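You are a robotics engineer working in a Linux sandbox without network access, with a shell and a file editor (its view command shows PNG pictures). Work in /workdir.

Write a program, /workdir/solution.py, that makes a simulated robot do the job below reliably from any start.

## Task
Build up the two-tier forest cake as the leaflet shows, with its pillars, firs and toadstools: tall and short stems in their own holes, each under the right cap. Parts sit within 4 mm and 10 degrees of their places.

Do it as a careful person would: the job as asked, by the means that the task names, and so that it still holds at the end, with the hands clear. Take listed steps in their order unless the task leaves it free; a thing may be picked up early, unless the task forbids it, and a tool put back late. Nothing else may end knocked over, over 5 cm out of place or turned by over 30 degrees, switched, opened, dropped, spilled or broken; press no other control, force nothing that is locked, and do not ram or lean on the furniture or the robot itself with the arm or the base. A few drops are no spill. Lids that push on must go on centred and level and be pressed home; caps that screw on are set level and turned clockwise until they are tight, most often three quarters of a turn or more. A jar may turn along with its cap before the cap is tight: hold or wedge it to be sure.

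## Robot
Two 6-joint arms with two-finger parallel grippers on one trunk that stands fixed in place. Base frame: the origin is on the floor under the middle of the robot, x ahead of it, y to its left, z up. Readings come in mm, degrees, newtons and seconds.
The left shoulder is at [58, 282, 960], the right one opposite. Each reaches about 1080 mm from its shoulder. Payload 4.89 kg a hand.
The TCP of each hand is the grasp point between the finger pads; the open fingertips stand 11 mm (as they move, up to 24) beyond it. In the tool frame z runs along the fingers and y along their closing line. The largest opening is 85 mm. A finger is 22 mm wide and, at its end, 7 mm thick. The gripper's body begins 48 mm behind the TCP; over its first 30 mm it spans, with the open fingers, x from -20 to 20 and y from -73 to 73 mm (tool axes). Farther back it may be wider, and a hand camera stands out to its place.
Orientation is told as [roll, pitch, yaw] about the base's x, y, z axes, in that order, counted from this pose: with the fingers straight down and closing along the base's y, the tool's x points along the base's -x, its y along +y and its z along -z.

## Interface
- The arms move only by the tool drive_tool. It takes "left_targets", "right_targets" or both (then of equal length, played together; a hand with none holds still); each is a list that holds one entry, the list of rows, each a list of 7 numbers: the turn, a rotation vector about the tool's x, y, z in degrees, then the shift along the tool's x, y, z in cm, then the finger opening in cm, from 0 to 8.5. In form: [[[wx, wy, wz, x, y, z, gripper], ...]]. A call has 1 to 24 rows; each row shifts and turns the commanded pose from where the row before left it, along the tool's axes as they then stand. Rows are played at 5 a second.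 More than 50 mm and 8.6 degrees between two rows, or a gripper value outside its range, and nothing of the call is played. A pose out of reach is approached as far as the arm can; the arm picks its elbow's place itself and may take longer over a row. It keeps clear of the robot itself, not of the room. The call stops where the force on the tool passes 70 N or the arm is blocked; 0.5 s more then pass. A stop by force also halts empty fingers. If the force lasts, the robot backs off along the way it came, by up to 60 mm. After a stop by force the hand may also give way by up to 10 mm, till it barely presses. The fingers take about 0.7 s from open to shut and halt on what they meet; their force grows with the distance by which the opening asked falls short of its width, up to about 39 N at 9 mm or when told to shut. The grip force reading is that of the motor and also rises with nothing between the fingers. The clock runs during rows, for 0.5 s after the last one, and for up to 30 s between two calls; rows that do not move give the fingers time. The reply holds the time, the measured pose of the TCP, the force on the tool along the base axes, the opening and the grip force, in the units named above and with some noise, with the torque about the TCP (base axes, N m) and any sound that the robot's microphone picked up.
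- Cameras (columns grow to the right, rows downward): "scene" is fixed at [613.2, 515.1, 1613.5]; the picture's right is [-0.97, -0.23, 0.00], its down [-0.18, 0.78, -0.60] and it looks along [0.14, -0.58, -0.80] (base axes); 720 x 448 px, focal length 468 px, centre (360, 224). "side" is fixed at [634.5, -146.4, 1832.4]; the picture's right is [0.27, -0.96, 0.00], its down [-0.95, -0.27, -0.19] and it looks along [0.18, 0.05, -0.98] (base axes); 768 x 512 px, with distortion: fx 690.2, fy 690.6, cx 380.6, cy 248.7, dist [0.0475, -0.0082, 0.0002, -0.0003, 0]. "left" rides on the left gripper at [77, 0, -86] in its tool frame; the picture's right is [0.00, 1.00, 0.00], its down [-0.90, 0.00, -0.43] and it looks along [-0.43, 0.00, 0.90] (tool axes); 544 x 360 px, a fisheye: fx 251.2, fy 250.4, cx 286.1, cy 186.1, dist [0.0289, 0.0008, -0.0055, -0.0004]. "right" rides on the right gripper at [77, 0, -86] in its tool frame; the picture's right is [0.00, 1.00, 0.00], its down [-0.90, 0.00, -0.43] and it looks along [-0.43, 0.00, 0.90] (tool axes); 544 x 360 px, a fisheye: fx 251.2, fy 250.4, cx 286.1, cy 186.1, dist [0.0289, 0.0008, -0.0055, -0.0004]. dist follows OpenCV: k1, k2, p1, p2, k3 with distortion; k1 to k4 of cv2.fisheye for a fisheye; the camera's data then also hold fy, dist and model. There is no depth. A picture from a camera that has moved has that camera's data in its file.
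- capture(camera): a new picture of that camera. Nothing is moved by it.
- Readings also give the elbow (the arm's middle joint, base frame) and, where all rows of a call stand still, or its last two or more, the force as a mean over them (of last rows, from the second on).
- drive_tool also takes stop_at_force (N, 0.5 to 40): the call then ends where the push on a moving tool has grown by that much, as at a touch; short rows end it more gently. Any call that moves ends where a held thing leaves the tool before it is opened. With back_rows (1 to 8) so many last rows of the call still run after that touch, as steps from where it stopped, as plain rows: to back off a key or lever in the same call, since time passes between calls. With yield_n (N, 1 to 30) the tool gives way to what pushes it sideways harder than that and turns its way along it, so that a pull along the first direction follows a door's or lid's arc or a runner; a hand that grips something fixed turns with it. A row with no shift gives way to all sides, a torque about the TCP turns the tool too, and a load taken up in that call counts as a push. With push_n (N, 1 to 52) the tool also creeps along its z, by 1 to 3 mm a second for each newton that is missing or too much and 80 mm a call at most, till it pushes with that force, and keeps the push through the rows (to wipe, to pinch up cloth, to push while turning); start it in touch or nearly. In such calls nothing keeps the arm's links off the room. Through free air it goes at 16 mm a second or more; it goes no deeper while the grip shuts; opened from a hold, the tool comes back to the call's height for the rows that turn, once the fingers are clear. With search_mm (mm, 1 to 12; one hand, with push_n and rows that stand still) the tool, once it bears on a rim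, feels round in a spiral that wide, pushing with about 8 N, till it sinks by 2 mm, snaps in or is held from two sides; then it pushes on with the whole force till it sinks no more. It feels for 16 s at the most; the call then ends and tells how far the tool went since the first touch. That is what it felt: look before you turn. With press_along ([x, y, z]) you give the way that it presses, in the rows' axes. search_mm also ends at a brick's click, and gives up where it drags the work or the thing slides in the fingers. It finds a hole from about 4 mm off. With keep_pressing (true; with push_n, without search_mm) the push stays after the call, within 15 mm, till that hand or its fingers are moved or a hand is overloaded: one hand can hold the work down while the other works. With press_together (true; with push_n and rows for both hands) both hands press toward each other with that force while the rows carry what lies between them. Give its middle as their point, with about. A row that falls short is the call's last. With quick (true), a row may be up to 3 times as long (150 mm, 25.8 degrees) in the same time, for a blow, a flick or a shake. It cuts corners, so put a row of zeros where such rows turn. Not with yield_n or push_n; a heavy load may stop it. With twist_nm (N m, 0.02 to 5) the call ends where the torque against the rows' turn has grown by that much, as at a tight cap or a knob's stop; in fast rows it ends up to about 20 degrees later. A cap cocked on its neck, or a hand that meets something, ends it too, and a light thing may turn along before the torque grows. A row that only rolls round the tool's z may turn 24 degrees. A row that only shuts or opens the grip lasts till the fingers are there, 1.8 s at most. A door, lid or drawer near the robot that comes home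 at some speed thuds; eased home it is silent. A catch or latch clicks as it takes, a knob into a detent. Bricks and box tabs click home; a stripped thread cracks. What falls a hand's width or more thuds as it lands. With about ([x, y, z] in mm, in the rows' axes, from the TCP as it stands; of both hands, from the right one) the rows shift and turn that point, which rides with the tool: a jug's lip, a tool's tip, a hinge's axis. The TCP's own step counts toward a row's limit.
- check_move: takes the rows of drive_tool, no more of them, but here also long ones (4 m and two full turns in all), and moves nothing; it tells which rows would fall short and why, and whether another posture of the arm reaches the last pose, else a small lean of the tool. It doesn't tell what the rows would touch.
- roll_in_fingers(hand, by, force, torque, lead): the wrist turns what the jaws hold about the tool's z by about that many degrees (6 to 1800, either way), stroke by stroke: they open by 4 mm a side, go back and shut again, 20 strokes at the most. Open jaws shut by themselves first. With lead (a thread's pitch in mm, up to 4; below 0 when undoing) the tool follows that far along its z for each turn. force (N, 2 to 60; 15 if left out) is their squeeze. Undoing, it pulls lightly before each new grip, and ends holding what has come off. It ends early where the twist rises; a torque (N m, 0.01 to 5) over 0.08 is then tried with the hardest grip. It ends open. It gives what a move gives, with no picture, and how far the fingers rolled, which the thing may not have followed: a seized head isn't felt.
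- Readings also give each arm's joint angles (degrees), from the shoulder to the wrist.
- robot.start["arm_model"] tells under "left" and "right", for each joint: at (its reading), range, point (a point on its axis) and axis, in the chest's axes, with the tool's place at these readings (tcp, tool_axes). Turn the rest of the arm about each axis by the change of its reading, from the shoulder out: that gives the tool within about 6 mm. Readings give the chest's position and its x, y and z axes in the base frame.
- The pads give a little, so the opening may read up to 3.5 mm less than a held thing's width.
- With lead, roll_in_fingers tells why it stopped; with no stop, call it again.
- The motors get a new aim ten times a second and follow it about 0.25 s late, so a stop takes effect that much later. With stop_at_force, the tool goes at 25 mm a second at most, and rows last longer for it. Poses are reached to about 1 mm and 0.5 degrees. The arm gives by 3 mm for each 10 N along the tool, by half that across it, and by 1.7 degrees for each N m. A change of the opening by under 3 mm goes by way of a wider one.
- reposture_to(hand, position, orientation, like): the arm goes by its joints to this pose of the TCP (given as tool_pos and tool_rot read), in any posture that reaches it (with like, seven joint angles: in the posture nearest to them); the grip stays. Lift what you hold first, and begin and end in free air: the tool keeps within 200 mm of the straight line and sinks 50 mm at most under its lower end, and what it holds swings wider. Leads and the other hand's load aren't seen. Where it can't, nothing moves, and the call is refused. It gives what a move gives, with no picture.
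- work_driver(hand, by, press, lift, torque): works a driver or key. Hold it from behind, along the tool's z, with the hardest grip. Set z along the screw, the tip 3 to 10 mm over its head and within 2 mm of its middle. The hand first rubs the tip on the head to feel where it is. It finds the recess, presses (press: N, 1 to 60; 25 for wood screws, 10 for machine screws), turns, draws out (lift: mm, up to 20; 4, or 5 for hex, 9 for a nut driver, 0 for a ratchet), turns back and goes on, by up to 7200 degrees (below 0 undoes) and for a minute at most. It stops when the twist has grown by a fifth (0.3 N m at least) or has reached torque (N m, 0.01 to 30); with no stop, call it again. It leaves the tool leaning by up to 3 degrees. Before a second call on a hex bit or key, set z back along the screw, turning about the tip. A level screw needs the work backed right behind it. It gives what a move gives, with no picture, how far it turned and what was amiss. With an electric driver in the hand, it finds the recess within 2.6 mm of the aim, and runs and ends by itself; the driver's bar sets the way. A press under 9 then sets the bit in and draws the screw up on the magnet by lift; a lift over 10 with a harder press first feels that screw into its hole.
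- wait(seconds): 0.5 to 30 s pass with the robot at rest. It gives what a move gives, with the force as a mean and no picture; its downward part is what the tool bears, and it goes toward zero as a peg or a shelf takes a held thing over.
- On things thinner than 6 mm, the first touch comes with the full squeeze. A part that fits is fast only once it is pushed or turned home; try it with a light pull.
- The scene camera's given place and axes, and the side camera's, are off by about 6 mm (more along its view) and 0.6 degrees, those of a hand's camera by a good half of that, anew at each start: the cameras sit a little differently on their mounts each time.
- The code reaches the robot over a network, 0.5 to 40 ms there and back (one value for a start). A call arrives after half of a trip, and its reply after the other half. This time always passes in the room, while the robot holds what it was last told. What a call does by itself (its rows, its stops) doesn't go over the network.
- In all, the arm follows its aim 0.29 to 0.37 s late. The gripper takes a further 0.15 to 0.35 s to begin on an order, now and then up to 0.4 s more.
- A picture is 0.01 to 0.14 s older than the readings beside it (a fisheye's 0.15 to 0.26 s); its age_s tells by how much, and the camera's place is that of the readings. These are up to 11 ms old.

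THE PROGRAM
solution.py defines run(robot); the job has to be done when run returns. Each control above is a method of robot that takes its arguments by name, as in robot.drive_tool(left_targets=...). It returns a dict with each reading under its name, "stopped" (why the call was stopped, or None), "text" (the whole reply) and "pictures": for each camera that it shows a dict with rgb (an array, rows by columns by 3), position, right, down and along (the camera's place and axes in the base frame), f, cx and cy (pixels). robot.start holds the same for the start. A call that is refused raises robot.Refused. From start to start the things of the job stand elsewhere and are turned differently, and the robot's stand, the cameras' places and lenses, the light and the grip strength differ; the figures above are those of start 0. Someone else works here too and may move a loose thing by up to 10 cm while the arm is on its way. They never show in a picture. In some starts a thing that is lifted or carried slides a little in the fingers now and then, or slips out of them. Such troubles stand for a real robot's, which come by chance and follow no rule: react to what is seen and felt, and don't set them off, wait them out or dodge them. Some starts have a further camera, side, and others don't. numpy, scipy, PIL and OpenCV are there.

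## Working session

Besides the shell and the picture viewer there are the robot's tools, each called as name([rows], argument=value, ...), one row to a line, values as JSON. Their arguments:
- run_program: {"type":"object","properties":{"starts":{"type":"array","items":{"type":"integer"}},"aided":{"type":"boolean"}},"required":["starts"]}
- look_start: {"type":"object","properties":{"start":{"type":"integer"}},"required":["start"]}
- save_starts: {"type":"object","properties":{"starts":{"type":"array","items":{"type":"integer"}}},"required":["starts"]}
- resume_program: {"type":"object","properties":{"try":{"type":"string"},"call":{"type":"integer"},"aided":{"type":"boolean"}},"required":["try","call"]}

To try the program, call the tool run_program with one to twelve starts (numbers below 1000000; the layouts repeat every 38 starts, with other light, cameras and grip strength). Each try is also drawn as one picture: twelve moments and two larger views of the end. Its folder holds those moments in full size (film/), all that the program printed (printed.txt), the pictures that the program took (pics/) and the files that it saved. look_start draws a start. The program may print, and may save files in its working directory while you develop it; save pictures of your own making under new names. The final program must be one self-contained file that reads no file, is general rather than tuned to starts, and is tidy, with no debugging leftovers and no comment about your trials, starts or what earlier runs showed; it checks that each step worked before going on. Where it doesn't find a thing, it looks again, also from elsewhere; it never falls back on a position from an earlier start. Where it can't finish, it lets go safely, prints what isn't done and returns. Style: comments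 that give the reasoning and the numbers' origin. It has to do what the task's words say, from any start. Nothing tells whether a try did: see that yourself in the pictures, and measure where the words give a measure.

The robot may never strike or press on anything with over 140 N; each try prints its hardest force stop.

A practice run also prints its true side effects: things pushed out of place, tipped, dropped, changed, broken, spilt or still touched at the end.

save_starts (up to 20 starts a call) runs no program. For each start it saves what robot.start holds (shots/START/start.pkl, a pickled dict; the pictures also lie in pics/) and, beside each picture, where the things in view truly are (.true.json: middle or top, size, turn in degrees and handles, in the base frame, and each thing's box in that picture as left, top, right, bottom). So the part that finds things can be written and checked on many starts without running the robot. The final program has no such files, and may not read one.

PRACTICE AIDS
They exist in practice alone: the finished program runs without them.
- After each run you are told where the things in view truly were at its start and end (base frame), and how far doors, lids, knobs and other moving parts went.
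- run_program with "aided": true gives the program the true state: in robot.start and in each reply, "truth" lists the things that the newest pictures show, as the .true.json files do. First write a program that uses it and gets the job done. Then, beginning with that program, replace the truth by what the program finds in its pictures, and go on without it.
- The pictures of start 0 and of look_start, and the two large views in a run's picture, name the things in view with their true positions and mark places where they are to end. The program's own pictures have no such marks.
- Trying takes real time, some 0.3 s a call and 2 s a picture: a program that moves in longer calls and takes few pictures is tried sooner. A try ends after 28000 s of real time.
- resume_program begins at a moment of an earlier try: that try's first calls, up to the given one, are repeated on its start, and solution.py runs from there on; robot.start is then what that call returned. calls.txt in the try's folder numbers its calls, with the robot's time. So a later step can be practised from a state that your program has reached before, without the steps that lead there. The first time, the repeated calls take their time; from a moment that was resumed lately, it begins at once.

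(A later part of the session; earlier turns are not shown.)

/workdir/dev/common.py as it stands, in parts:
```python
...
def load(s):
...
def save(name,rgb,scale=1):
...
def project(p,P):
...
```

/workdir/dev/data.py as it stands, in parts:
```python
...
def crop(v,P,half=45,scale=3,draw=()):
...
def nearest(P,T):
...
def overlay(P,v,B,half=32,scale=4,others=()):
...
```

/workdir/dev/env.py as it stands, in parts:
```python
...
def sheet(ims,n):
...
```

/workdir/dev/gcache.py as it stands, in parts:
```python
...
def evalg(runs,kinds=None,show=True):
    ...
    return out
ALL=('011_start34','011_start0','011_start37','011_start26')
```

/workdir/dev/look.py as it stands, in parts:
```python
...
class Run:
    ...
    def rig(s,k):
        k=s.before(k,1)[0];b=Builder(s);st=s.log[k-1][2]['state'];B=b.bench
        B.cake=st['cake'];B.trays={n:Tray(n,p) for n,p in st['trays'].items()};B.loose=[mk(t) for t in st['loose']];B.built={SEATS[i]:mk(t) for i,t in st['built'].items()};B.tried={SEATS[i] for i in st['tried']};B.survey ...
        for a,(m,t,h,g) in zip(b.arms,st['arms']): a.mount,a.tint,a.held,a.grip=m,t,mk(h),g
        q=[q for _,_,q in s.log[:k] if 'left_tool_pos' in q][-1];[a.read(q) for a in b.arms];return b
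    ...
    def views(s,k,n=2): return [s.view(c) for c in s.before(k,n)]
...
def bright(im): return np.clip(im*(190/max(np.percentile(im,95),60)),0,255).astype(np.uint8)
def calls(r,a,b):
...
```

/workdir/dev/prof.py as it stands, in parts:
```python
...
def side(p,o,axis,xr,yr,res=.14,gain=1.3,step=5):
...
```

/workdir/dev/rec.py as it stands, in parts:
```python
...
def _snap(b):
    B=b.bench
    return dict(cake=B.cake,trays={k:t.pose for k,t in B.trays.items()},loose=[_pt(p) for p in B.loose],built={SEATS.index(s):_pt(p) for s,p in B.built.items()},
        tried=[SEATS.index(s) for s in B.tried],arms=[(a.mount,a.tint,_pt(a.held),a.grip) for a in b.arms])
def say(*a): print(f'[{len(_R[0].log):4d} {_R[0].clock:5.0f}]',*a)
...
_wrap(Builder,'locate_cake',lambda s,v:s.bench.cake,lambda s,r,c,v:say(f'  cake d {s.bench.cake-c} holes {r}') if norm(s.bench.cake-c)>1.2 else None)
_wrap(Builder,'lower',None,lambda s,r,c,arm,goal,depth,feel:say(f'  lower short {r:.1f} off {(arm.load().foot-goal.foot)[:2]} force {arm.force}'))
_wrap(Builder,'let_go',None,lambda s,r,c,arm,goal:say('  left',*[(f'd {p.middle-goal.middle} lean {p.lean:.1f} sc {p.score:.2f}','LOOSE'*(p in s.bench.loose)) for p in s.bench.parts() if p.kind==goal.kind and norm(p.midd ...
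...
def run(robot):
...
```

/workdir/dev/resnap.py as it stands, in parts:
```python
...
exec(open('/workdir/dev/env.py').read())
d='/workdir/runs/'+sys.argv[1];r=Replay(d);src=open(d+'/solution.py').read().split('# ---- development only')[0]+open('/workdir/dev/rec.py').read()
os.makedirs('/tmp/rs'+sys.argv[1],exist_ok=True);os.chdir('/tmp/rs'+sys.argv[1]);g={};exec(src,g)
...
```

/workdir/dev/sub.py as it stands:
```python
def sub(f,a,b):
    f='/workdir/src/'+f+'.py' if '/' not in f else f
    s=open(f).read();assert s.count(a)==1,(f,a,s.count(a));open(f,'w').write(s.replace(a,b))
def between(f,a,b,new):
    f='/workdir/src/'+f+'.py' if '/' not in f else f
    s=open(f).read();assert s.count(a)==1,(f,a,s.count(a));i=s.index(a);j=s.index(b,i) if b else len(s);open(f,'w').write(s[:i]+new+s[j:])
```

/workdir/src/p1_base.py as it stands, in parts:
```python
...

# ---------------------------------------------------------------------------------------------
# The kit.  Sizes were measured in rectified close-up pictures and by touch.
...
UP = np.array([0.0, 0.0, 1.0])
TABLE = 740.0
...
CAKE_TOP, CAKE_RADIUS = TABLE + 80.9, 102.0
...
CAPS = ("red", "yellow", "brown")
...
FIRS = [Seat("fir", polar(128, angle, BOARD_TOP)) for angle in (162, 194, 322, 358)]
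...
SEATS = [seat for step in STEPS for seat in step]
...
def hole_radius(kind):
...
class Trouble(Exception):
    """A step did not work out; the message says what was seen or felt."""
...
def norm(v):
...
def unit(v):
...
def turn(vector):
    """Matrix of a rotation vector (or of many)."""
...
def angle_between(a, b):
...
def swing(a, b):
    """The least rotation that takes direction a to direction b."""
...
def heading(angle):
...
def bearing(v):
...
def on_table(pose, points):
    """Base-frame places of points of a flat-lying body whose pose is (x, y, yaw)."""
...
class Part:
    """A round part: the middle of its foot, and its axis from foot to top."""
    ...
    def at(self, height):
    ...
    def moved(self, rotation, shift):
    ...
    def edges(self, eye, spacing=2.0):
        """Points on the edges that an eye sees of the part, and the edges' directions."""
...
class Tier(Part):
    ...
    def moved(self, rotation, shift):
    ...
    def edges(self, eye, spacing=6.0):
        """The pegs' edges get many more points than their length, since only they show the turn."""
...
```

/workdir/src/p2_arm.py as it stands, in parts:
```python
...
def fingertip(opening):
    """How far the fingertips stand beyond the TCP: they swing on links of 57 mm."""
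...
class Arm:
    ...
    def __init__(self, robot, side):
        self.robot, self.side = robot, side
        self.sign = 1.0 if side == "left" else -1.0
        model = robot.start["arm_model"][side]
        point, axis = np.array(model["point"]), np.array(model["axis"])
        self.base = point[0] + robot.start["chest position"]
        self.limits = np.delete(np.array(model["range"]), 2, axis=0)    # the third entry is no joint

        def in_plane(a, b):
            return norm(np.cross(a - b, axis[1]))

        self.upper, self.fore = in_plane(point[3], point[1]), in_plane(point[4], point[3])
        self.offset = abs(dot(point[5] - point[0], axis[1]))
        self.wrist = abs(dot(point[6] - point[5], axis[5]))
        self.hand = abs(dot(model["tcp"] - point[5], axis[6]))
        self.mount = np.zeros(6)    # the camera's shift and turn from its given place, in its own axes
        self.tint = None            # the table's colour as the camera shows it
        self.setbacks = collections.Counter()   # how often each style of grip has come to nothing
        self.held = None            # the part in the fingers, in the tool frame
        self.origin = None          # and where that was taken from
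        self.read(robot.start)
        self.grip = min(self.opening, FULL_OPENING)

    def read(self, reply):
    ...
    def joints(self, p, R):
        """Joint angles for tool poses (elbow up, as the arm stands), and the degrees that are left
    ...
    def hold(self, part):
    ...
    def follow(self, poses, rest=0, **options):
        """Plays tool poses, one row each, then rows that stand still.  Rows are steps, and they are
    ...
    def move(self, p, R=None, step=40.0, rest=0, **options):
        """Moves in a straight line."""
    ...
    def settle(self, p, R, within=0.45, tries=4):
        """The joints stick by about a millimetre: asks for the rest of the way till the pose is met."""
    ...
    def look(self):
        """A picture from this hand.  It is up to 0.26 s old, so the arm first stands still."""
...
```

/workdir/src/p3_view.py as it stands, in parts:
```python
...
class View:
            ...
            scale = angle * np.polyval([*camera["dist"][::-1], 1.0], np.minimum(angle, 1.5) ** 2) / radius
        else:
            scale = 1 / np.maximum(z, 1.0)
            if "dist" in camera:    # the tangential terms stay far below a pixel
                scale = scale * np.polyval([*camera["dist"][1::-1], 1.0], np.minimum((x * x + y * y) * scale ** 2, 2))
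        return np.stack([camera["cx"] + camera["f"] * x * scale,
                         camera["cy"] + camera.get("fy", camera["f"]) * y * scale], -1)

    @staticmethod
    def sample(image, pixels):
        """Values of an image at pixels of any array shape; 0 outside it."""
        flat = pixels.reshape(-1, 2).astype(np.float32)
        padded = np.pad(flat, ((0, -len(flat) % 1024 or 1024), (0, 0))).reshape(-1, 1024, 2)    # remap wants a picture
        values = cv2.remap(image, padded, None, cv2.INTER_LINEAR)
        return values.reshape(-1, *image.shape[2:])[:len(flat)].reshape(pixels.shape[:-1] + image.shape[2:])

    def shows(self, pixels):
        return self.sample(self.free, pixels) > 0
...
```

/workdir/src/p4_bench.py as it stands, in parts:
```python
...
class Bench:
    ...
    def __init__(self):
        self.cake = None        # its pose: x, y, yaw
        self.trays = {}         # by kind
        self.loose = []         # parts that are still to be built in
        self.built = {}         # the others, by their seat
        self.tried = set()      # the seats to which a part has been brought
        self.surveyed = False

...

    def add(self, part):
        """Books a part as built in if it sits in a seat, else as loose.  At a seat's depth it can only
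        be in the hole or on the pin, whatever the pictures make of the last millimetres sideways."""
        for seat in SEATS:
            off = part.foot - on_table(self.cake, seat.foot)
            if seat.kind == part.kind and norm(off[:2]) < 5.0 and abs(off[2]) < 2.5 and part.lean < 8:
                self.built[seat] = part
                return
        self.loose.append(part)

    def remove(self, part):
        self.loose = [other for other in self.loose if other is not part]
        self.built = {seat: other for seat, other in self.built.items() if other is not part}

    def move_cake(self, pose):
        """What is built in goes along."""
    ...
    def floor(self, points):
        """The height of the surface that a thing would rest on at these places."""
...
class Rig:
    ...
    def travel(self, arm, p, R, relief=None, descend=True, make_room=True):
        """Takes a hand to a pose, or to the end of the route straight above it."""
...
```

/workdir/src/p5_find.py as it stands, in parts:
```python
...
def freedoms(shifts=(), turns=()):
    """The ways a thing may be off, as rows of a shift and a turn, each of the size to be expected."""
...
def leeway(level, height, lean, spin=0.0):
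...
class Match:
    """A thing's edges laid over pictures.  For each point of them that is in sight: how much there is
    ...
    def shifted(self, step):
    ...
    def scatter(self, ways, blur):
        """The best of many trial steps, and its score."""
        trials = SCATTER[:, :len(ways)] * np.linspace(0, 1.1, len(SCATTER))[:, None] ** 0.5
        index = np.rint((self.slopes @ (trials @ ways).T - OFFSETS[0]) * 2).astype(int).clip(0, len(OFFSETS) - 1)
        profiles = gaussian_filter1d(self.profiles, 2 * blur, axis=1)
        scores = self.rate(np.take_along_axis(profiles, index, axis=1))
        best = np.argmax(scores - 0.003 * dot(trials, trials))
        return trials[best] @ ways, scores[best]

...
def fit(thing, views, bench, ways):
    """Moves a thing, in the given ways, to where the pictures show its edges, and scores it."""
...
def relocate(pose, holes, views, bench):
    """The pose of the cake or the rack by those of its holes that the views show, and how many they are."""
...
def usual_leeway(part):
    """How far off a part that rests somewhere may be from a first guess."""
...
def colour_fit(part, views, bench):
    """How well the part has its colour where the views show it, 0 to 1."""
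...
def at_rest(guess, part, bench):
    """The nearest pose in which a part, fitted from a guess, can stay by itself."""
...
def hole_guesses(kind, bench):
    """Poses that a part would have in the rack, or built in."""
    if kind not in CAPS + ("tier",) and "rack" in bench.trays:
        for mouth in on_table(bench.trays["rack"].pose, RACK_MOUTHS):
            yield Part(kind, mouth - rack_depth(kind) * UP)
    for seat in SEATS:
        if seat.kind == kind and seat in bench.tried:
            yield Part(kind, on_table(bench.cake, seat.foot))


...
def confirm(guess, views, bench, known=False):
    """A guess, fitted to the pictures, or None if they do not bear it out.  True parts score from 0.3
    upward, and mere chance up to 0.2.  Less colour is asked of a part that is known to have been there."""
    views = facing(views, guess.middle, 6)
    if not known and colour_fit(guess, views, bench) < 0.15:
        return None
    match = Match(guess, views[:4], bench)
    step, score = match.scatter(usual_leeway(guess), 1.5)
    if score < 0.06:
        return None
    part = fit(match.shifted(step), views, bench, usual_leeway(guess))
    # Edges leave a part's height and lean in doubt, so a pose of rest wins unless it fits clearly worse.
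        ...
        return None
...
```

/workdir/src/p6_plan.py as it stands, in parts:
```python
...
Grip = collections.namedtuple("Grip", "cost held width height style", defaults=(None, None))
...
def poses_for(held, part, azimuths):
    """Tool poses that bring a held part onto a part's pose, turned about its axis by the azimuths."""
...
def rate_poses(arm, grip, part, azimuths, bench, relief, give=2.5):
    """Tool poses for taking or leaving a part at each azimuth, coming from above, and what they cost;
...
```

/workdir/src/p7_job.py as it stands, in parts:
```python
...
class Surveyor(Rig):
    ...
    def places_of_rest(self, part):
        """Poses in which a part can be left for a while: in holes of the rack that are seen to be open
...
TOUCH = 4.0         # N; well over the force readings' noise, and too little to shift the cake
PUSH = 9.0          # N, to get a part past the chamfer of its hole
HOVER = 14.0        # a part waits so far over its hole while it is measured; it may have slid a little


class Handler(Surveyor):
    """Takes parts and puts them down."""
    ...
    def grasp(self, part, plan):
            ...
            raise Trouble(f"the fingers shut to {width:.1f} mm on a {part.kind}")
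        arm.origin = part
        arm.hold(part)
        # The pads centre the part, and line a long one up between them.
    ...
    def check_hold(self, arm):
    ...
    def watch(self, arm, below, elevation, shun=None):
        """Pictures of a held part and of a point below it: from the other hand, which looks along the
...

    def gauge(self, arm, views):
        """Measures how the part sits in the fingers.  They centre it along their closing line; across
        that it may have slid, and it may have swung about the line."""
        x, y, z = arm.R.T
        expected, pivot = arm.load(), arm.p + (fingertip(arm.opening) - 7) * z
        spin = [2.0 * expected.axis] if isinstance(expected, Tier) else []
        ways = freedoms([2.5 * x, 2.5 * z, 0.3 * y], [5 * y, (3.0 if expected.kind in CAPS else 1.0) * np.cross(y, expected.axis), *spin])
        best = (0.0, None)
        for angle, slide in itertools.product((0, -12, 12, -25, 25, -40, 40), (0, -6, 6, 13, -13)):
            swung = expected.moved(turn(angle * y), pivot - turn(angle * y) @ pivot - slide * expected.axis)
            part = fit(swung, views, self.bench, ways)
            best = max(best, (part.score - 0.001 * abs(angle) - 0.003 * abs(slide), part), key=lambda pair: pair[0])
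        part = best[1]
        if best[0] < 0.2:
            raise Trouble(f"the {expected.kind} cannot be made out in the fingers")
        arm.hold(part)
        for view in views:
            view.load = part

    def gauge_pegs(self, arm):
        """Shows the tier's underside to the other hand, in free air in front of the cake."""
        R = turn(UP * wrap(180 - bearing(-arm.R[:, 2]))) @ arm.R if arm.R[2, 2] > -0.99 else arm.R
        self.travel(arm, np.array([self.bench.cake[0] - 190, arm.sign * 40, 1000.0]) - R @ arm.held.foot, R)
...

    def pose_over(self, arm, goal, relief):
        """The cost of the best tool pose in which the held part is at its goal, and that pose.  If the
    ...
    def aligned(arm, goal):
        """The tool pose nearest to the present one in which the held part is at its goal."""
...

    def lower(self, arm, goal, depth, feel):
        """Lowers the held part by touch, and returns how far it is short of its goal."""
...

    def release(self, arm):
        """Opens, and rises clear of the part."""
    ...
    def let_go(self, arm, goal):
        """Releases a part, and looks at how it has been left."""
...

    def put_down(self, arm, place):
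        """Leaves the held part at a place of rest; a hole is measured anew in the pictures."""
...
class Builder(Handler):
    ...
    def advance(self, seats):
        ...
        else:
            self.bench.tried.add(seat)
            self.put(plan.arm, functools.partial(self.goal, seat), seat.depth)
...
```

View /workdir/v/a.png

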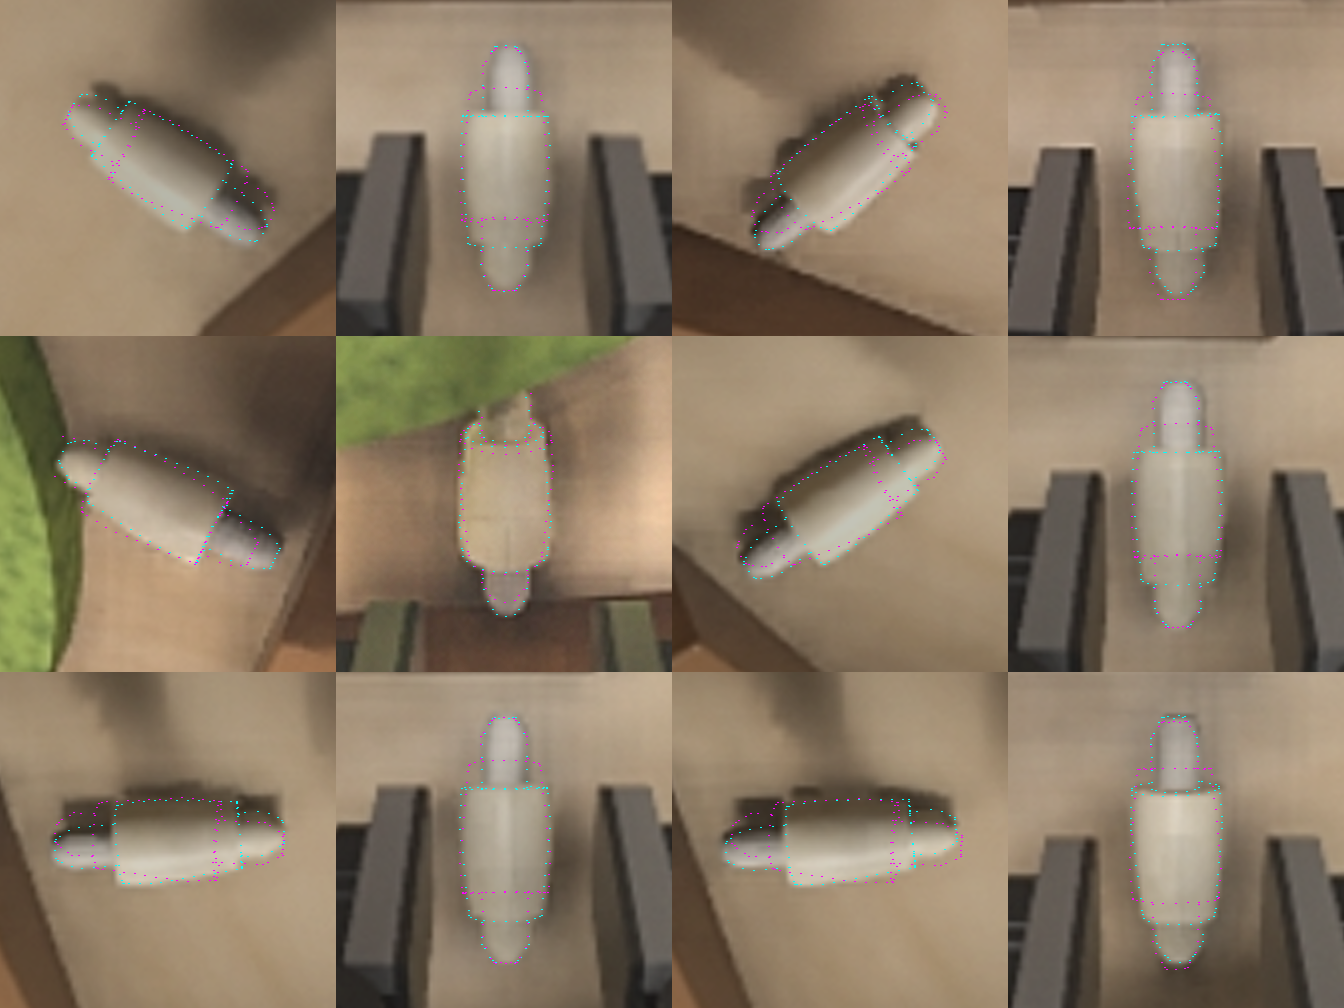

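```bash
cd /workdir; cat > dev/t4.py <<'E'
exec(open('/workdir/dev/gcache.py').read())
ims=[]
for d,ks in (('011_start26',(274,296,338)),('011_start34',(295,320,345))):
    r=Run(d)
    for k in ks:
        b=r.rig(k);vs=r.views(k);a=[a for a in b.arms if a.side==vs[1].side][0];B=b.bench
        P=min([p for p in B.loose if p.kind=='short'],key=lambda p:norm((p.middle-a.p)[:2]));B.remove(P)
        m=Match(P,vs,B);st,sc=m.scatter(usual_leeway(P),1.5);f=fit(m.shifted(st),vs,B,usual_leeway(P));re=at_rest(P,f,B);re=fit(re,vs,B,.3*usual_leeway(re))
        print(k,round(m.score,2),round(sc,2),[(round(x.score,2),x.middle-P.middle,round(colour_fit(x,vs,B),2)) for x in (f,re)],[round(Match(re,[v],B).score,2) for v in vs])
        for v in vs:
            e=v.edge_field;ang=np.arctan2(e[...,1],e[...,0]);hsv=np.stack([(ang%(2*np.pi))*90/np.pi,255+0*ang,255*norm(e).clip(0,1)],-1).astype(np.uint8)
            v.picture=dict(v.picture,rgb=cv2.cvtColor(hsv,cv2.COLOR_HSV2RGB));im=crop(v,re.middle,42,4);c=v.project(re.middle)
            for u in ((v.project(re.edges(v.eye)[0])-c+42)*4).round().astype(int): im[u[1]-1:u[1]+1,u[0]-1:u[0]+1]=255
            ims.append(im)
save('a',sheet(ims,4))
E
time python3 dev/t4.py
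```

```text
274 0.3 0.0 [(np.float64(0.36), array([ 0.18, -0.94,  0.72]), np.float64(0.44)), (np.float64(0.37), array([ 0.26, -1.28,  0.1 ]), np.float64(0.46))] [np.float64(0.28), np.float64(0.45)]
296 0.17 0.08 [(np.float64(0.4), array([ 1.13, -0.9 ,  1.07]), np.float64(0.45)), (np.float64(0.37), array([ 1.12, -0.71, -0.04]), np.float64(0.5))] [np.float64(0.21), np.float64(0.5)]
338 0.14 0.16 [(np.float64(0.52), array([0.72, 1.1 , 0.86]), np.float64(0.69)), (np.float64(0.51), array([0.82, 1.24, 0.32]), np.float64(0.7))] [np.float64(0.39), np.float64(0.64)]
295 0.31 0.0 [(np.float64(0.32), array([-0.17, -0.55,  0.58]), np.float64(0.46)), (np.float64(0.32), array([-0.13, -0.4 ,  0.08]), np.float64(0.47))] [np.float64(0.29), np.float64(0.37)]
320 0.35 0.0 [(np.float64(0.37), array([ 0.12, -0.6 ,  0.67]), np.float64(0.49)), (np.float64(0.36), array([ 0.14, -0.47,  0.1 ]), np.float64(0.5))] [np.float64(0.27), np.float64(0.45)]
345 0.32 0.16 [(np.float64(0.45), array([ 0.81, -0.58,  0.58]), np.float64(0.46)), (np.float64(0.44), array([ 0.82, -0.5 ,  0.21]), np.float64(0.48))] [np.float64(0.2), np.float64(0.62)]
real	0m1.564s
user	0m1.697s
sys	0m0.084s
```

View /workdir/v/a.png

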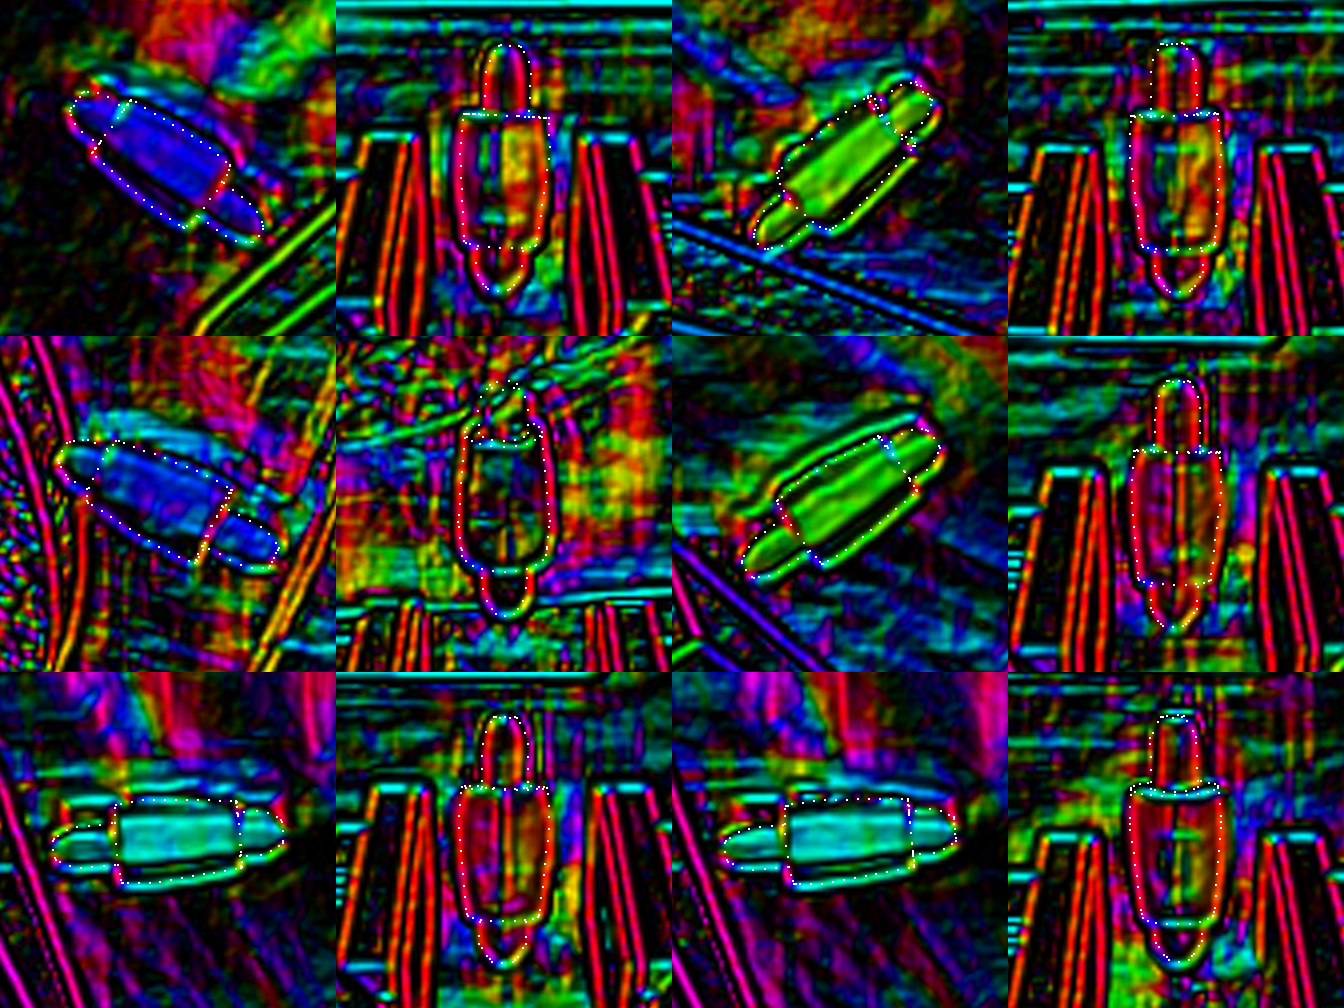

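```bash
cd /workdir; cat > dev/jumps.py <<'E'
"""Things that moved without being near the fingers, from the truth of an aided run."""
exec(open('/workdir/dev/look.py').read())
for d in sys.argv[1:]:
    r=Run(d);prev={};tools=None
    for k,(n,kw,q) in enumerate([('s',{},r.start)]+r.log):
        if 'left_tool_pos' in q: tools=np.array([q['left_tool_pos'],q['right_tool_pos']])
        for t in q.get('truth',[]) if n in('s','capture') else []:
            c=np.array(t['centre'] if 'centre' in t else t.get('top'));L=prev.setdefault(t['name'],[])
            if not any(norm(c-x)<4 for x in L):
                if k and norm(tools-c).min()>75 and c[2]<800: print(d,k,t['name'],c,'tilt',t.get('tilt'),'tool dist',norm(tools-c).round())
                L.append(c)
E
python3 dev/jumps.py 011_start0 011_start34 011_start37 011_start26
cat > dev/t4.py <<'E'
exec(open('/workdir/dev/look.py').read())
r=Run('011_start34');calls(r,500,511)
ims=[bright(v.picture['rgb']) for v in r.views(505,2)]
r=Run('011_start37');b=r.rig(804);print([(p.kind,p.foot,p.axis) for p in b.bench.loose],b.bench.cake)
ims+=[bright(v.picture['rgb']) for v in r.views(796,3)[:2]]
save('a',sheet(ims,2))
E
python3 dev/t4.py
```

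```text
011_start34 515 yellow toadstool cap [ 771. -510.  751.] tilt 0 tool dist [650. 159.]
011_start37 630 forest cake [817. -36. 780.] tilt 0 tool dist [193. 649.]
011_start37 630 short toadstool stem [882.  75. 765.] tilt 0 tool dist [206. 773.]
011_start37 630 brown toadstool cap [882.  75. 788.] tilt 0 tool dist [188. 764.]
500 r 10 g40 672.6 [707.6, -500.2, 814.0] [0.1, 30.9, -75.2] [-0.5, 0.0, -0.9] 39.5
501 r 1 g40 673.4 [707.6, -500.2, 813.8] [0.0, 30.9, -75.3] [0.0, -0.1, 0.2] 39.5
502 capture right
503 r 1 g40 674.4 [708.8, -498.4, 813.3] [3.9, 30.8, -69.2] [0.4, 0.4, -0.3] 40.4
504 r 1 g40 675.2 [708.5, -498.5, 813.7] [3.9, 30.8, -69.2] [0.5, 0.4, -0.2] 39.6
505 r 2 g40 stop_at_force=4.0 677.6 [708.8, -499.0, 768.8] [3.0, 31.0, -69.6] [1.0, -0.6, 0.1] 39.9
506 r 1 g40 678.4 [708.6, -499.0, 769.0] [3.4, 30.6, -70.0] [0.8, 0.3, 0.2] 39.8
507 r 1 g40 679.2 [707.7, -498.6, 769.0] [3.9, 30.9, -69.2] [-0.4, 0.3, -0.3] 39.9
508 r 1 g40 680.0 [708.6, -499.1, 768.8] [3.4, 30.6, -69.5] [0.1, 0.5, -0.1] 39.9
509 r 4 g0 682.0 [708.8, -499.5, 769.3] [3.4, 30.6, -69.5] [0.8, -1.3, 1.6] 0.0
510 r 4 g40 684.0 [708.2, -498.3, 769.0] [3.4, 30.6, -69.5] [-0.2, -0.1, 0.2] 39.8
511 r 2 g40 685.0 [708.9, -498.9, 813.9] [3.5, 30.5, -69.5] [-0.2, 0.5, -1.2] 39.8
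[('fir', array([871.28, 278.32, 755.94]), array([ 0., -0.,  1.])), ('fir', array([819.22, 393.26, 739.96]), array([ 0., -0.,  1.])), ('tier', array([ 895.57, -326.66,  740.14]), array([0., 0., 1.])), ('red', array([ 756.9 , -256.75,  747.67]), array([0.  , 0.01, 1.  ])), ('fir', array([937.81,  13.23, 774.9 ]), array([ 0.38, -0.91, -0.16]))] [815.68 -35.88 189.18]
```

View /workdir/v/a.png

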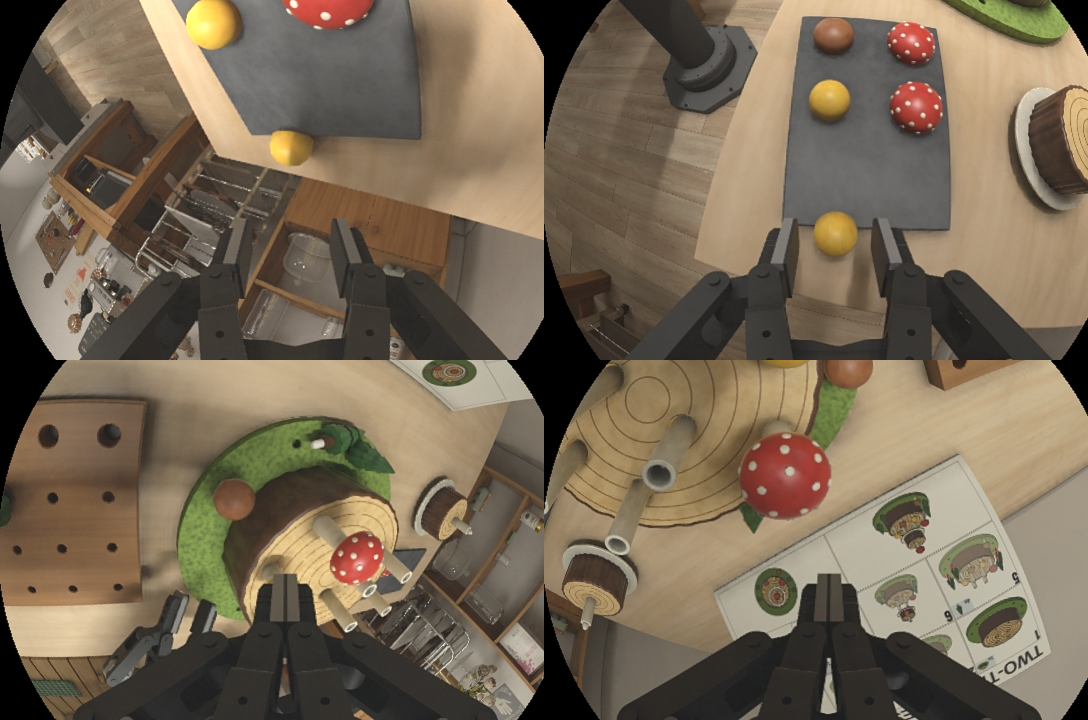

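```bash
cd /workdir; cp -r src src_v2; python3 - <<'E'
exec(open('/workdir/dev/sub.py').read())
# coarse search: shading must not outvote the edges
sub('p5_find','''        profiles = gaussian_filter1d(self.profiles, 2 * blur, axis=1)
''','''        profiles = gaussian_filter1d(self.profiles.clip(-0.2), 2 * blur, axis=1)    # shading must not outvote a thin edge
''')
sub('p5_find','    if score < 0.06:\n','    if score < 0.06 and not known:\n')
# booking
between('p4_bench','    def add(self, part):','    def remove(','''    def add(self, part):
        """Books a part as built in if it sits in a seat, else as loose.  At a seat's depth it can only be
        in the hole or on the pin, whatever the pictures make of the last millimetres sideways.  What
        comes out the same after a second try is held to the task's own 4 mm and 10 degrees."""
        for seat in SEATS:
            foot = on_table(self.cake, seat.foot)
            aside, (height, lean) = norm((part.foot - foot)[:2]), (2.5, 8.0) if self.tried[seat] < 2 else (4.0, 10.0)
            if seat.kind == part.kind and aside < 8.0 and abs(part.foot[2] - foot[2]) < height and part.lean < lean:
                self.built[seat] = part if aside < 3.0 else Part(part.kind, foot)
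                return
        self.loose.append(part)

''')
sub('p4_bench','self.tried = set()      # the seats to which a part has been brought','self.tried = collections.Counter()      # how often a part has been brought to each seat')
sub('p5_find','seat in bench.tried:','bench.tried[seat]:')
sub('p7_job','self.bench.tried.add(seat)','self.bench.tried[seat] += 1')
sub('p2_arm','self.origin = None          # and where that was taken from','self.origin = None          # where that was taken from\n        self.taken = None           # and in which tool pose')
sub('p7_job','        arm.origin = part\n','        arm.origin, arm.taken = part, (arm.p, arm.R)\n')
between('p7_job','    def gauge(self','    def gauge_pegs','''    def gauge(self, arm, views):
        """Measures how the part sits in the fingers.  They centre it along their closing line; across
        that it may have slid, and it may have swung about the line.  The less the pictures show of it,
        the better a changed pose has to fit; a cap's dome looks nearly the same at any swing."""
        x, y, z = arm.R.T
        expected, pivot = arm.load(), arm.p + (fingertip(arm.opening) - 7) * z
        firm = 3.0 if expected.kind in CAPS else 1.0
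        spin = [2.0 * expected.axis] if isinstance(expected, Tier) else []
        ways = freedoms([2.5 * x, 2.5 * z, 0.3 * y], [5 * y / firm, np.cross(y, expected.axis), *spin])
        best = (0.0, None)
        for angle, slide in itertools.product((0, -12, 12, -25, 25, -40, 40), (0, -6, 6, 13, -13)):
            swung = expected.moved(turn(angle * y), pivot - turn(angle * y) @ pivot - slide * expected.axis)
            part = fit(swung, views, self.bench, ways)
            change = 0.0015 * firm * angle_between(part.axis, expected.axis) + 0.004 * norm(part.middle - expected.middle)
            best = max(best, (part.score - change / max(part.sight, 0.3) ** 2, part), key=lambda pair: pair[0])
        if best[0] < 0.17:
            raise Trouble(f"the {expected.kind} cannot be made out in the fingers")
        arm.hold(best[1])
        for view in views:
            view.load = best[1]

''')
between('p7_job','    def lower(self','    def release(','''    def lower(self, arm, goal, depth, offset):
        """Lowers the held part by touch, offset mm across and along the closing line.  Returns whether it
        has gone in; if not, it is lifted off the rim again."""
        def short_of():
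            return (arm.load().foot - goal.foot)[2]

        p, R = self.aligned(arm, goal)
        closing = unit(R[:, 1] * [1, 1, 0])
        p = p + offset[0] * np.cross(closing, UP) + offset[1] * closing
        arm.settle(np.append(p[:2], arm.p[2]), R, 1.5, 1)
        arm.settle(p + (depth + 3) * UP, R, 0.35)
        # At each stop the hand gives way to where the chamfer guides the part, and goes on from there.
        for force in (TOUCH, PUSH, PUSH):
            before = short_of()
            arm.move(arm.p - (before + 3.5) * UP, step=10.0, stop_at_force=force)
            if short_of() < 2.0 or (force == PUSH and short_of() > before - 1.0):
                break
        self.check_hold(arm)
        if short_of() < np.clip(depth / 2, 3.0, 15.0):
            return True
        arm.move(arm.p + (depth + 3 - short_of()) * UP, step=15.0)
        return False

    def put(self, arm, aim, depth):
        """Puts the held part depth mm into a hole, or onto a pin.  aim gives the goal, corrected by any
        pictures that it is handed.  After a miss it is measured from elsewhere, and more offsets are tried."""
        goal, shun, misses = aim(), None, 0
        if isinstance(goal, Tier):
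            self.gauge_pegs(arm)
        for _ in range(6):
            self.hover(arm, goal, depth)
            views = self.watch(arm, goal.at(np.array([depth + 1.0])), 0 if goal.kind == "tier" else 15 if goal.kind in CAPS else 30, shun)
            self.gauge(arm, views)
            goal = aim(views)
            if angle_between(arm.load().axis, goal.axis) > 7:   # it has swung: straighten it, and look again
                continue
            if any(self.lower(arm, goal, depth, offset) for offset in OFFSETS_TO_TRY[:1 + 2 * misses]):
                self.let_go(arm, goal)
                return
            arm.move(arm.p + (HOVER - 3) * UP)
            shun, misses = unit(views[0].eye - goal.foot), misses + 1
        raise Trouble(f"the {goal.kind} does not go into its place")

''')
between('p7_job','    def put_down(self','# -------','''    def set_down(self, arm, p, R):
        """Goes down to a tool pose, or a little beyond it, till the held part bears on something."""
        self.travel(arm, p + HOVER * UP, R, descend=False)
        arm.move(p - 4 * UP, R, stop_at_force=TOUCH)
        self.check_hold(arm)

    def put_down(self, arm, place):
        """Leaves the held part at a place of rest; a hole is measured anew in the pictures."""
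        depth = self.bench.floor(place.foot[None])[0] - place.foot[2]

        def aim(views=()):
            hole = ((place.foot[2] + depth) * UP, hole_radius(place.kind))
            return Part(place.kind, [*relocate(place.foot * [1, 1, 0], [hole], views, self.bench)[0][:2], place.foot[2]])

        if depth > 5:
            self.put(arm, aim, depth)
        else:
            self.set_down(arm, *self.pose_over(arm, place, self.bench.relief()))
            self.let_go(arm, place)

    def empty(self, arm):
        """Gets a part out of the fingers after a trouble.  It goes where the hand has most room, and
        rather stands than lies; if that fails too, it is lowered by touch where it came from."""
        try:
            arm.follow([], rest=2)      # time for fingers that have lost it to shut
            self.check_hold(arm)
            places, relief = [arm.origin] + self.places_of_rest(arm.held), self.bench.relief()
            self.put_down(arm, min(places, key=lambda place: self.poses_over(arm, place, relief)[0].min() + place.lean / 5))
        except Trouble as trouble:
            print("Trouble:", trouble)
            if arm.held:
                self.set_down(arm, *arm.taken)
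                self.release(arm)


''')
between('p7_job','    def pose_over(self','    @staticmethod\n    def aligned','''    def poses_over(self, arm, goal, relief):
        """The tool poses in which the held part is at its goal, with their costs.  If the part has slid
        up, the fingertips end on the surface and it drops the last of the way."""
        azimuths = np.arange(0.0, 360, 7.5)
        if isinstance(goal, Tier):
            R = poses_for(arm.held, goal, np.array(0.0))[1]
            azimuths = bearing(goal.spoke) - bearing(R @ arm.held.spoke) + np.arange(0.0, 360, 90)
        return rate_poses(arm, Grip(0.0, arm.held, arm.opening), goal, azimuths, self.bench, relief, give=5.0)

    def pose_over(self, arm, goal, relief):
        """The best of them, and of equals the nearest."""
        costs, p, R = self.poses_over(arm, goal, relief)
        if np.isinf(costs.min()):
            raise Trouble(f"there is no room for the hand at the {goal.kind}'s place")
        k = np.argmin(costs + 0.01 * abs(arm.joints(p, R)[0] - arm.joints(arm.p, arm.R)[0]).max(axis=1))
        return p[k], R[k]

    def hover(self, arm, goal, depth):
        """Brings the held part over its goal."""
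        relief = self.bench.relief()
        p, R = self.pose_over(arm, goal, relief)
        self.travel(arm, p + (depth + HOVER) * UP, R, relief)

''')
sub('p7_job','''it may have slid a little
''','''it may have slid a little
# A peg's tip is 2.6 mm thinner than its hole on each side.  A miss is mostly across the closing line.
OFFSETS_TO_TRY = ((0, 0), (2.5, 0), (-2.5, 0), (0, 2.2), (0, -2.2), (4.5, 0), (-4.5, 0), (2.5, 2.5), (-2.5, -2.5), (2.5, -2.5), (-2.5, 2.5))
''')
sub('/workdir/dev/look.py',"B.tried={SEATS[i] for i in st['tried']}","B.tried=collections.Counter(SEATS[i] for i in st['tried'])")
sub('/workdir/dev/rec.py',"for s in B.tried]","for s in B.tried.elements()]")
sub('/workdir/dev/rec.py',"lambda s,r,c,arm,goal,depth,feel:say(f'  lower short {r:.1f} off","lambda s,r,c,arm,goal,depth,o:say(f'  lower {\"in\" if r else \"MISS\"} {o} short {(arm.load().foot-goal.foot)[2]:.1f} off")
E
cat > dev/t4.py <<'E'
exec(open('/workdir/dev/gcache.py').read())
out=evalg(ALL)
ims=[]
for d,k,b,a,vs,t,P in out:
    if P.kind=='fir':
        print(d,k,round(P.lean,1),round(P.score,2),round(P.sight,2))
        ims.append(overlay(P,vs[0],b.bench,half=60,scale=2.4) if 0 else cv2.resize(overlay(P,vs[0],b.bench,half=48,scale=4),(288,288),interpolation=cv2.INTER_AREA))
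save('a',sheet(ims[:20],5))
E
time python3 dev/t4.py
```

```text
011_start0 469 brown 2 [  1.05   0.71  -0.13 -11.52] lean 0
011_start0 525 yellow 2 [-1.81  0.48  0.63 -8.84] lean 0
011_start26 176 pillar 2 [2.13 0.45 0.89 1.1 ] lean 1
011_start26 349 TROUBLE
011_start26 354 short 1 [-3.88  0.09 -0.85  5.93] lean 116
pillar 17 median [-0.48 -0.26  0.74  0.41] rms [1.16 0.45 1.11 0.57]
short 12 median [-0.04 -0.18  0.3  -0.47] rms [1.35 0.32 1.06 2.03]
tall 6 median [-0.61  0.24  0.46 -0.48] rms [0.71 0.34 0.66 0.51]
brown 10 median [-0.37  0.01  1.06 -0.37] rms [0.7  0.44 1.07 3.85]
yellow 7 median [-0.17 -0.3   0.63 -0.27] rms [0.91 0.36 0.65 3.38]
tier 5 median [ 0.29 -0.68  0.89  0.02] rms [0.7  0.56 1.04 0.59]
red 7 median [ 0.3  -0.14  0.56 -0.51] rms [0.61 0.28 0.65 1.38]Traceback (most recent call last):
  File "/workdir/dev/t4.py", line 6, in <module>
    print(d,k,round(P.lean,1),round(P.score,2),round(P.sight,2))
                                                     ^^^^^^^
AttributeError: 'Part' object has no attribute 'sight'

real	1m39.698s
user	2m16.254s
sys	0m0.906s
```

View /workdir/v/a.png

```text
The path /workdir/v/a.png does not exist. Please provide a valid path.
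```

```bash
cd /workdir; cat > dev/t4.py <<'E'
exec(open('/workdir/dev/gcache.py').read())
out=evalg(ALL[:3],['fir'])
ims=[]
for d,k,b,a,vs,t,P in out:
    hole=min((on_table(b.bench.cake,s.mouth) for s in FIRS),key=lambda m:norm(m-P.foot))
    print(d,k,round(P.lean,1),round(Match(P,vs,b.bench).score,2),(P.foot-hole).round(1))
    ims.append(overlay(P,vs[0],b.bench,half=48,scale=3))
save('a',sheet(ims[:20],5))
E
time python3 dev/t4.py
```

```text
011_start34 703 0.1 0.42 [-2.3 -0.4 14.3]
011_start34 741 1.1 0.47 [-0.1 -3.9 13.7]
011_start34 749 5.1 0.51 [-2.6  2.3 14.1]
011_start34 762 3.4 0.52 [-1.6  1.4 14.1]
011_start34 775 4.1 0.53 [-2.   1.7 14.2]
011_start34 815 0.4 0.58 [-2.3  1.2 19. ]
011_start34 828 4.3 0.54 [-5.5 -2.1 14.8]
011_start34 841 4.0 0.57 [-4.2 -2.2 14.9]
011_start34 882 1.3 0.44 [ 0.2  0.4 13.1]
011_start0 681 0.3 0.51 [ 2.   0.6 13.8]
011_start0 722 1.1 0.46 [ 2.1  2.1 12.2]
011_start0 762 0.4 0.48 [ 1.4  1.2 11.8]
011_start0 802 0.8 0.56 [-0.7  2.  14.2]
011_start0 845 0.6 0.51 [ 41.2 162.7  27.4]
011_start0 882 0.7 0.53 [-1.5  0.6 14.3]
011_start37 667 0.8 0.5 [116.6 152.3  27.9]
011_start37 707 0.5 0.45 [-1.   1.4 13.7]
011_start37 749 0.3 0.62 [ 0.5  1.  15.4]
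011_start37 762 5.2 0.57 [ 0.3  4.6 15.7]
011_start37 775 6.1 0.58 [ 0.2  5.6 15.5]
real	0m27.357s
user	0m36.232s
sys	0m0.586s
```

View /workdir/v/a.png

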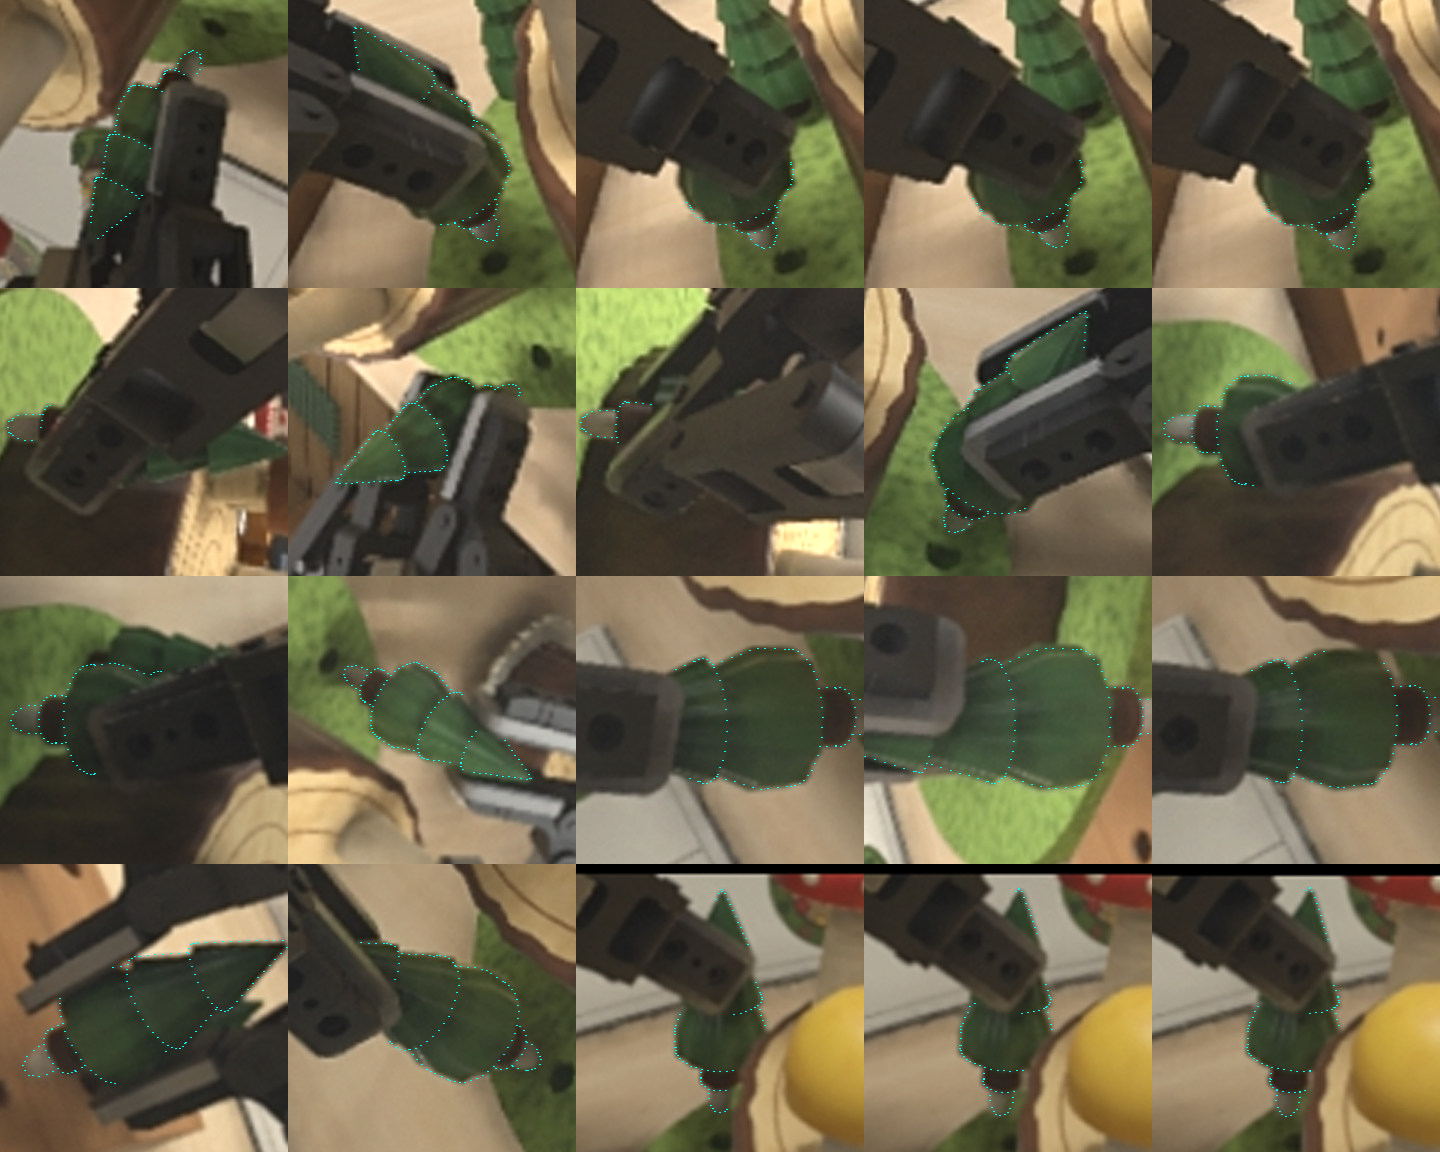

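```bash
cd /workdir; cat > dev/t4.py <<'E'
exec(open('/workdir/dev/gcache.py').read())
rng=np.random.default_rng(1)
for d in ALL:
    r=Run(d);T=[];F=[]
    for k in r.caps[20::3]:
        b=r.rig(k);B=b.bench;v=r.view(k);c=np.array([*B.cake[:2],CAKE_TOP])
        if not v.shows(v.project(c)) or norm(v.eye-c)>380 or unit(v.eye-c)[2]<.6: continue
        P=fit(Part('cake',[*B.cake[:2],TABLE]),[v],B,leeway(1,.3,.1));T.append(P.score)
        for s in (8,20,60):
            c0=B.cake.copy();B.move_cake(c0+s*heading(rng.uniform(0,360)));F.append(fit(Part('cake',[*B.cake[:2],TABLE]),[v],B,leeway(1,.3,.1)).score);B.move_cake(c0)
    print(d,np.sort(T).round(2),np.sort(F)[-8:].round(2))
E
time python3 dev/t4.py
```

```text
011_start34 [0.39 0.56 0.58 0.59 0.59 0.6  0.6  0.61 0.61 0.62 0.62 0.62 0.63 0.63 0.64 0.64 0.64 0.64 0.65 0.65 0.65 0.67 0.7 ] [0.47 0.47 0.49 0.49 0.5  0.51 0.52 0.64]
011_start0 [0.42 0.42 0.49 0.51 0.55 0.56 0.56 0.57 0.57 0.58 0.59 0.59 0.59 0.59 0.59 0.59 0.6  0.61 0.61 0.61 0.61 0.62 0.62 0.62 0.62 0.62 0.62 0.63 0.63 0.63 0.63 0.63 0.63 0.64 0.64 0.65 0.65 0.66 0.66
 0.67 0.67 0.67 0.68 0.68 0.69] [0.52 0.53 0.53 0.54 0.54 0.55 0.55 0.58]
011_start37 [0.52 0.55 0.55 0.55 0.59 0.62 0.63 0.65 0.67 0.69 0.71] [0.4  0.4  0.4  0.45 0.53 0.59 0.6  0.7 ]
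011_start26 [0.55 0.6  0.6 ] [0.16 0.16 0.18 0.19 0.19 0.38 0.45 0.55]
real	0m22.312s
user	0m41.569s
sys	0m0.135s
```

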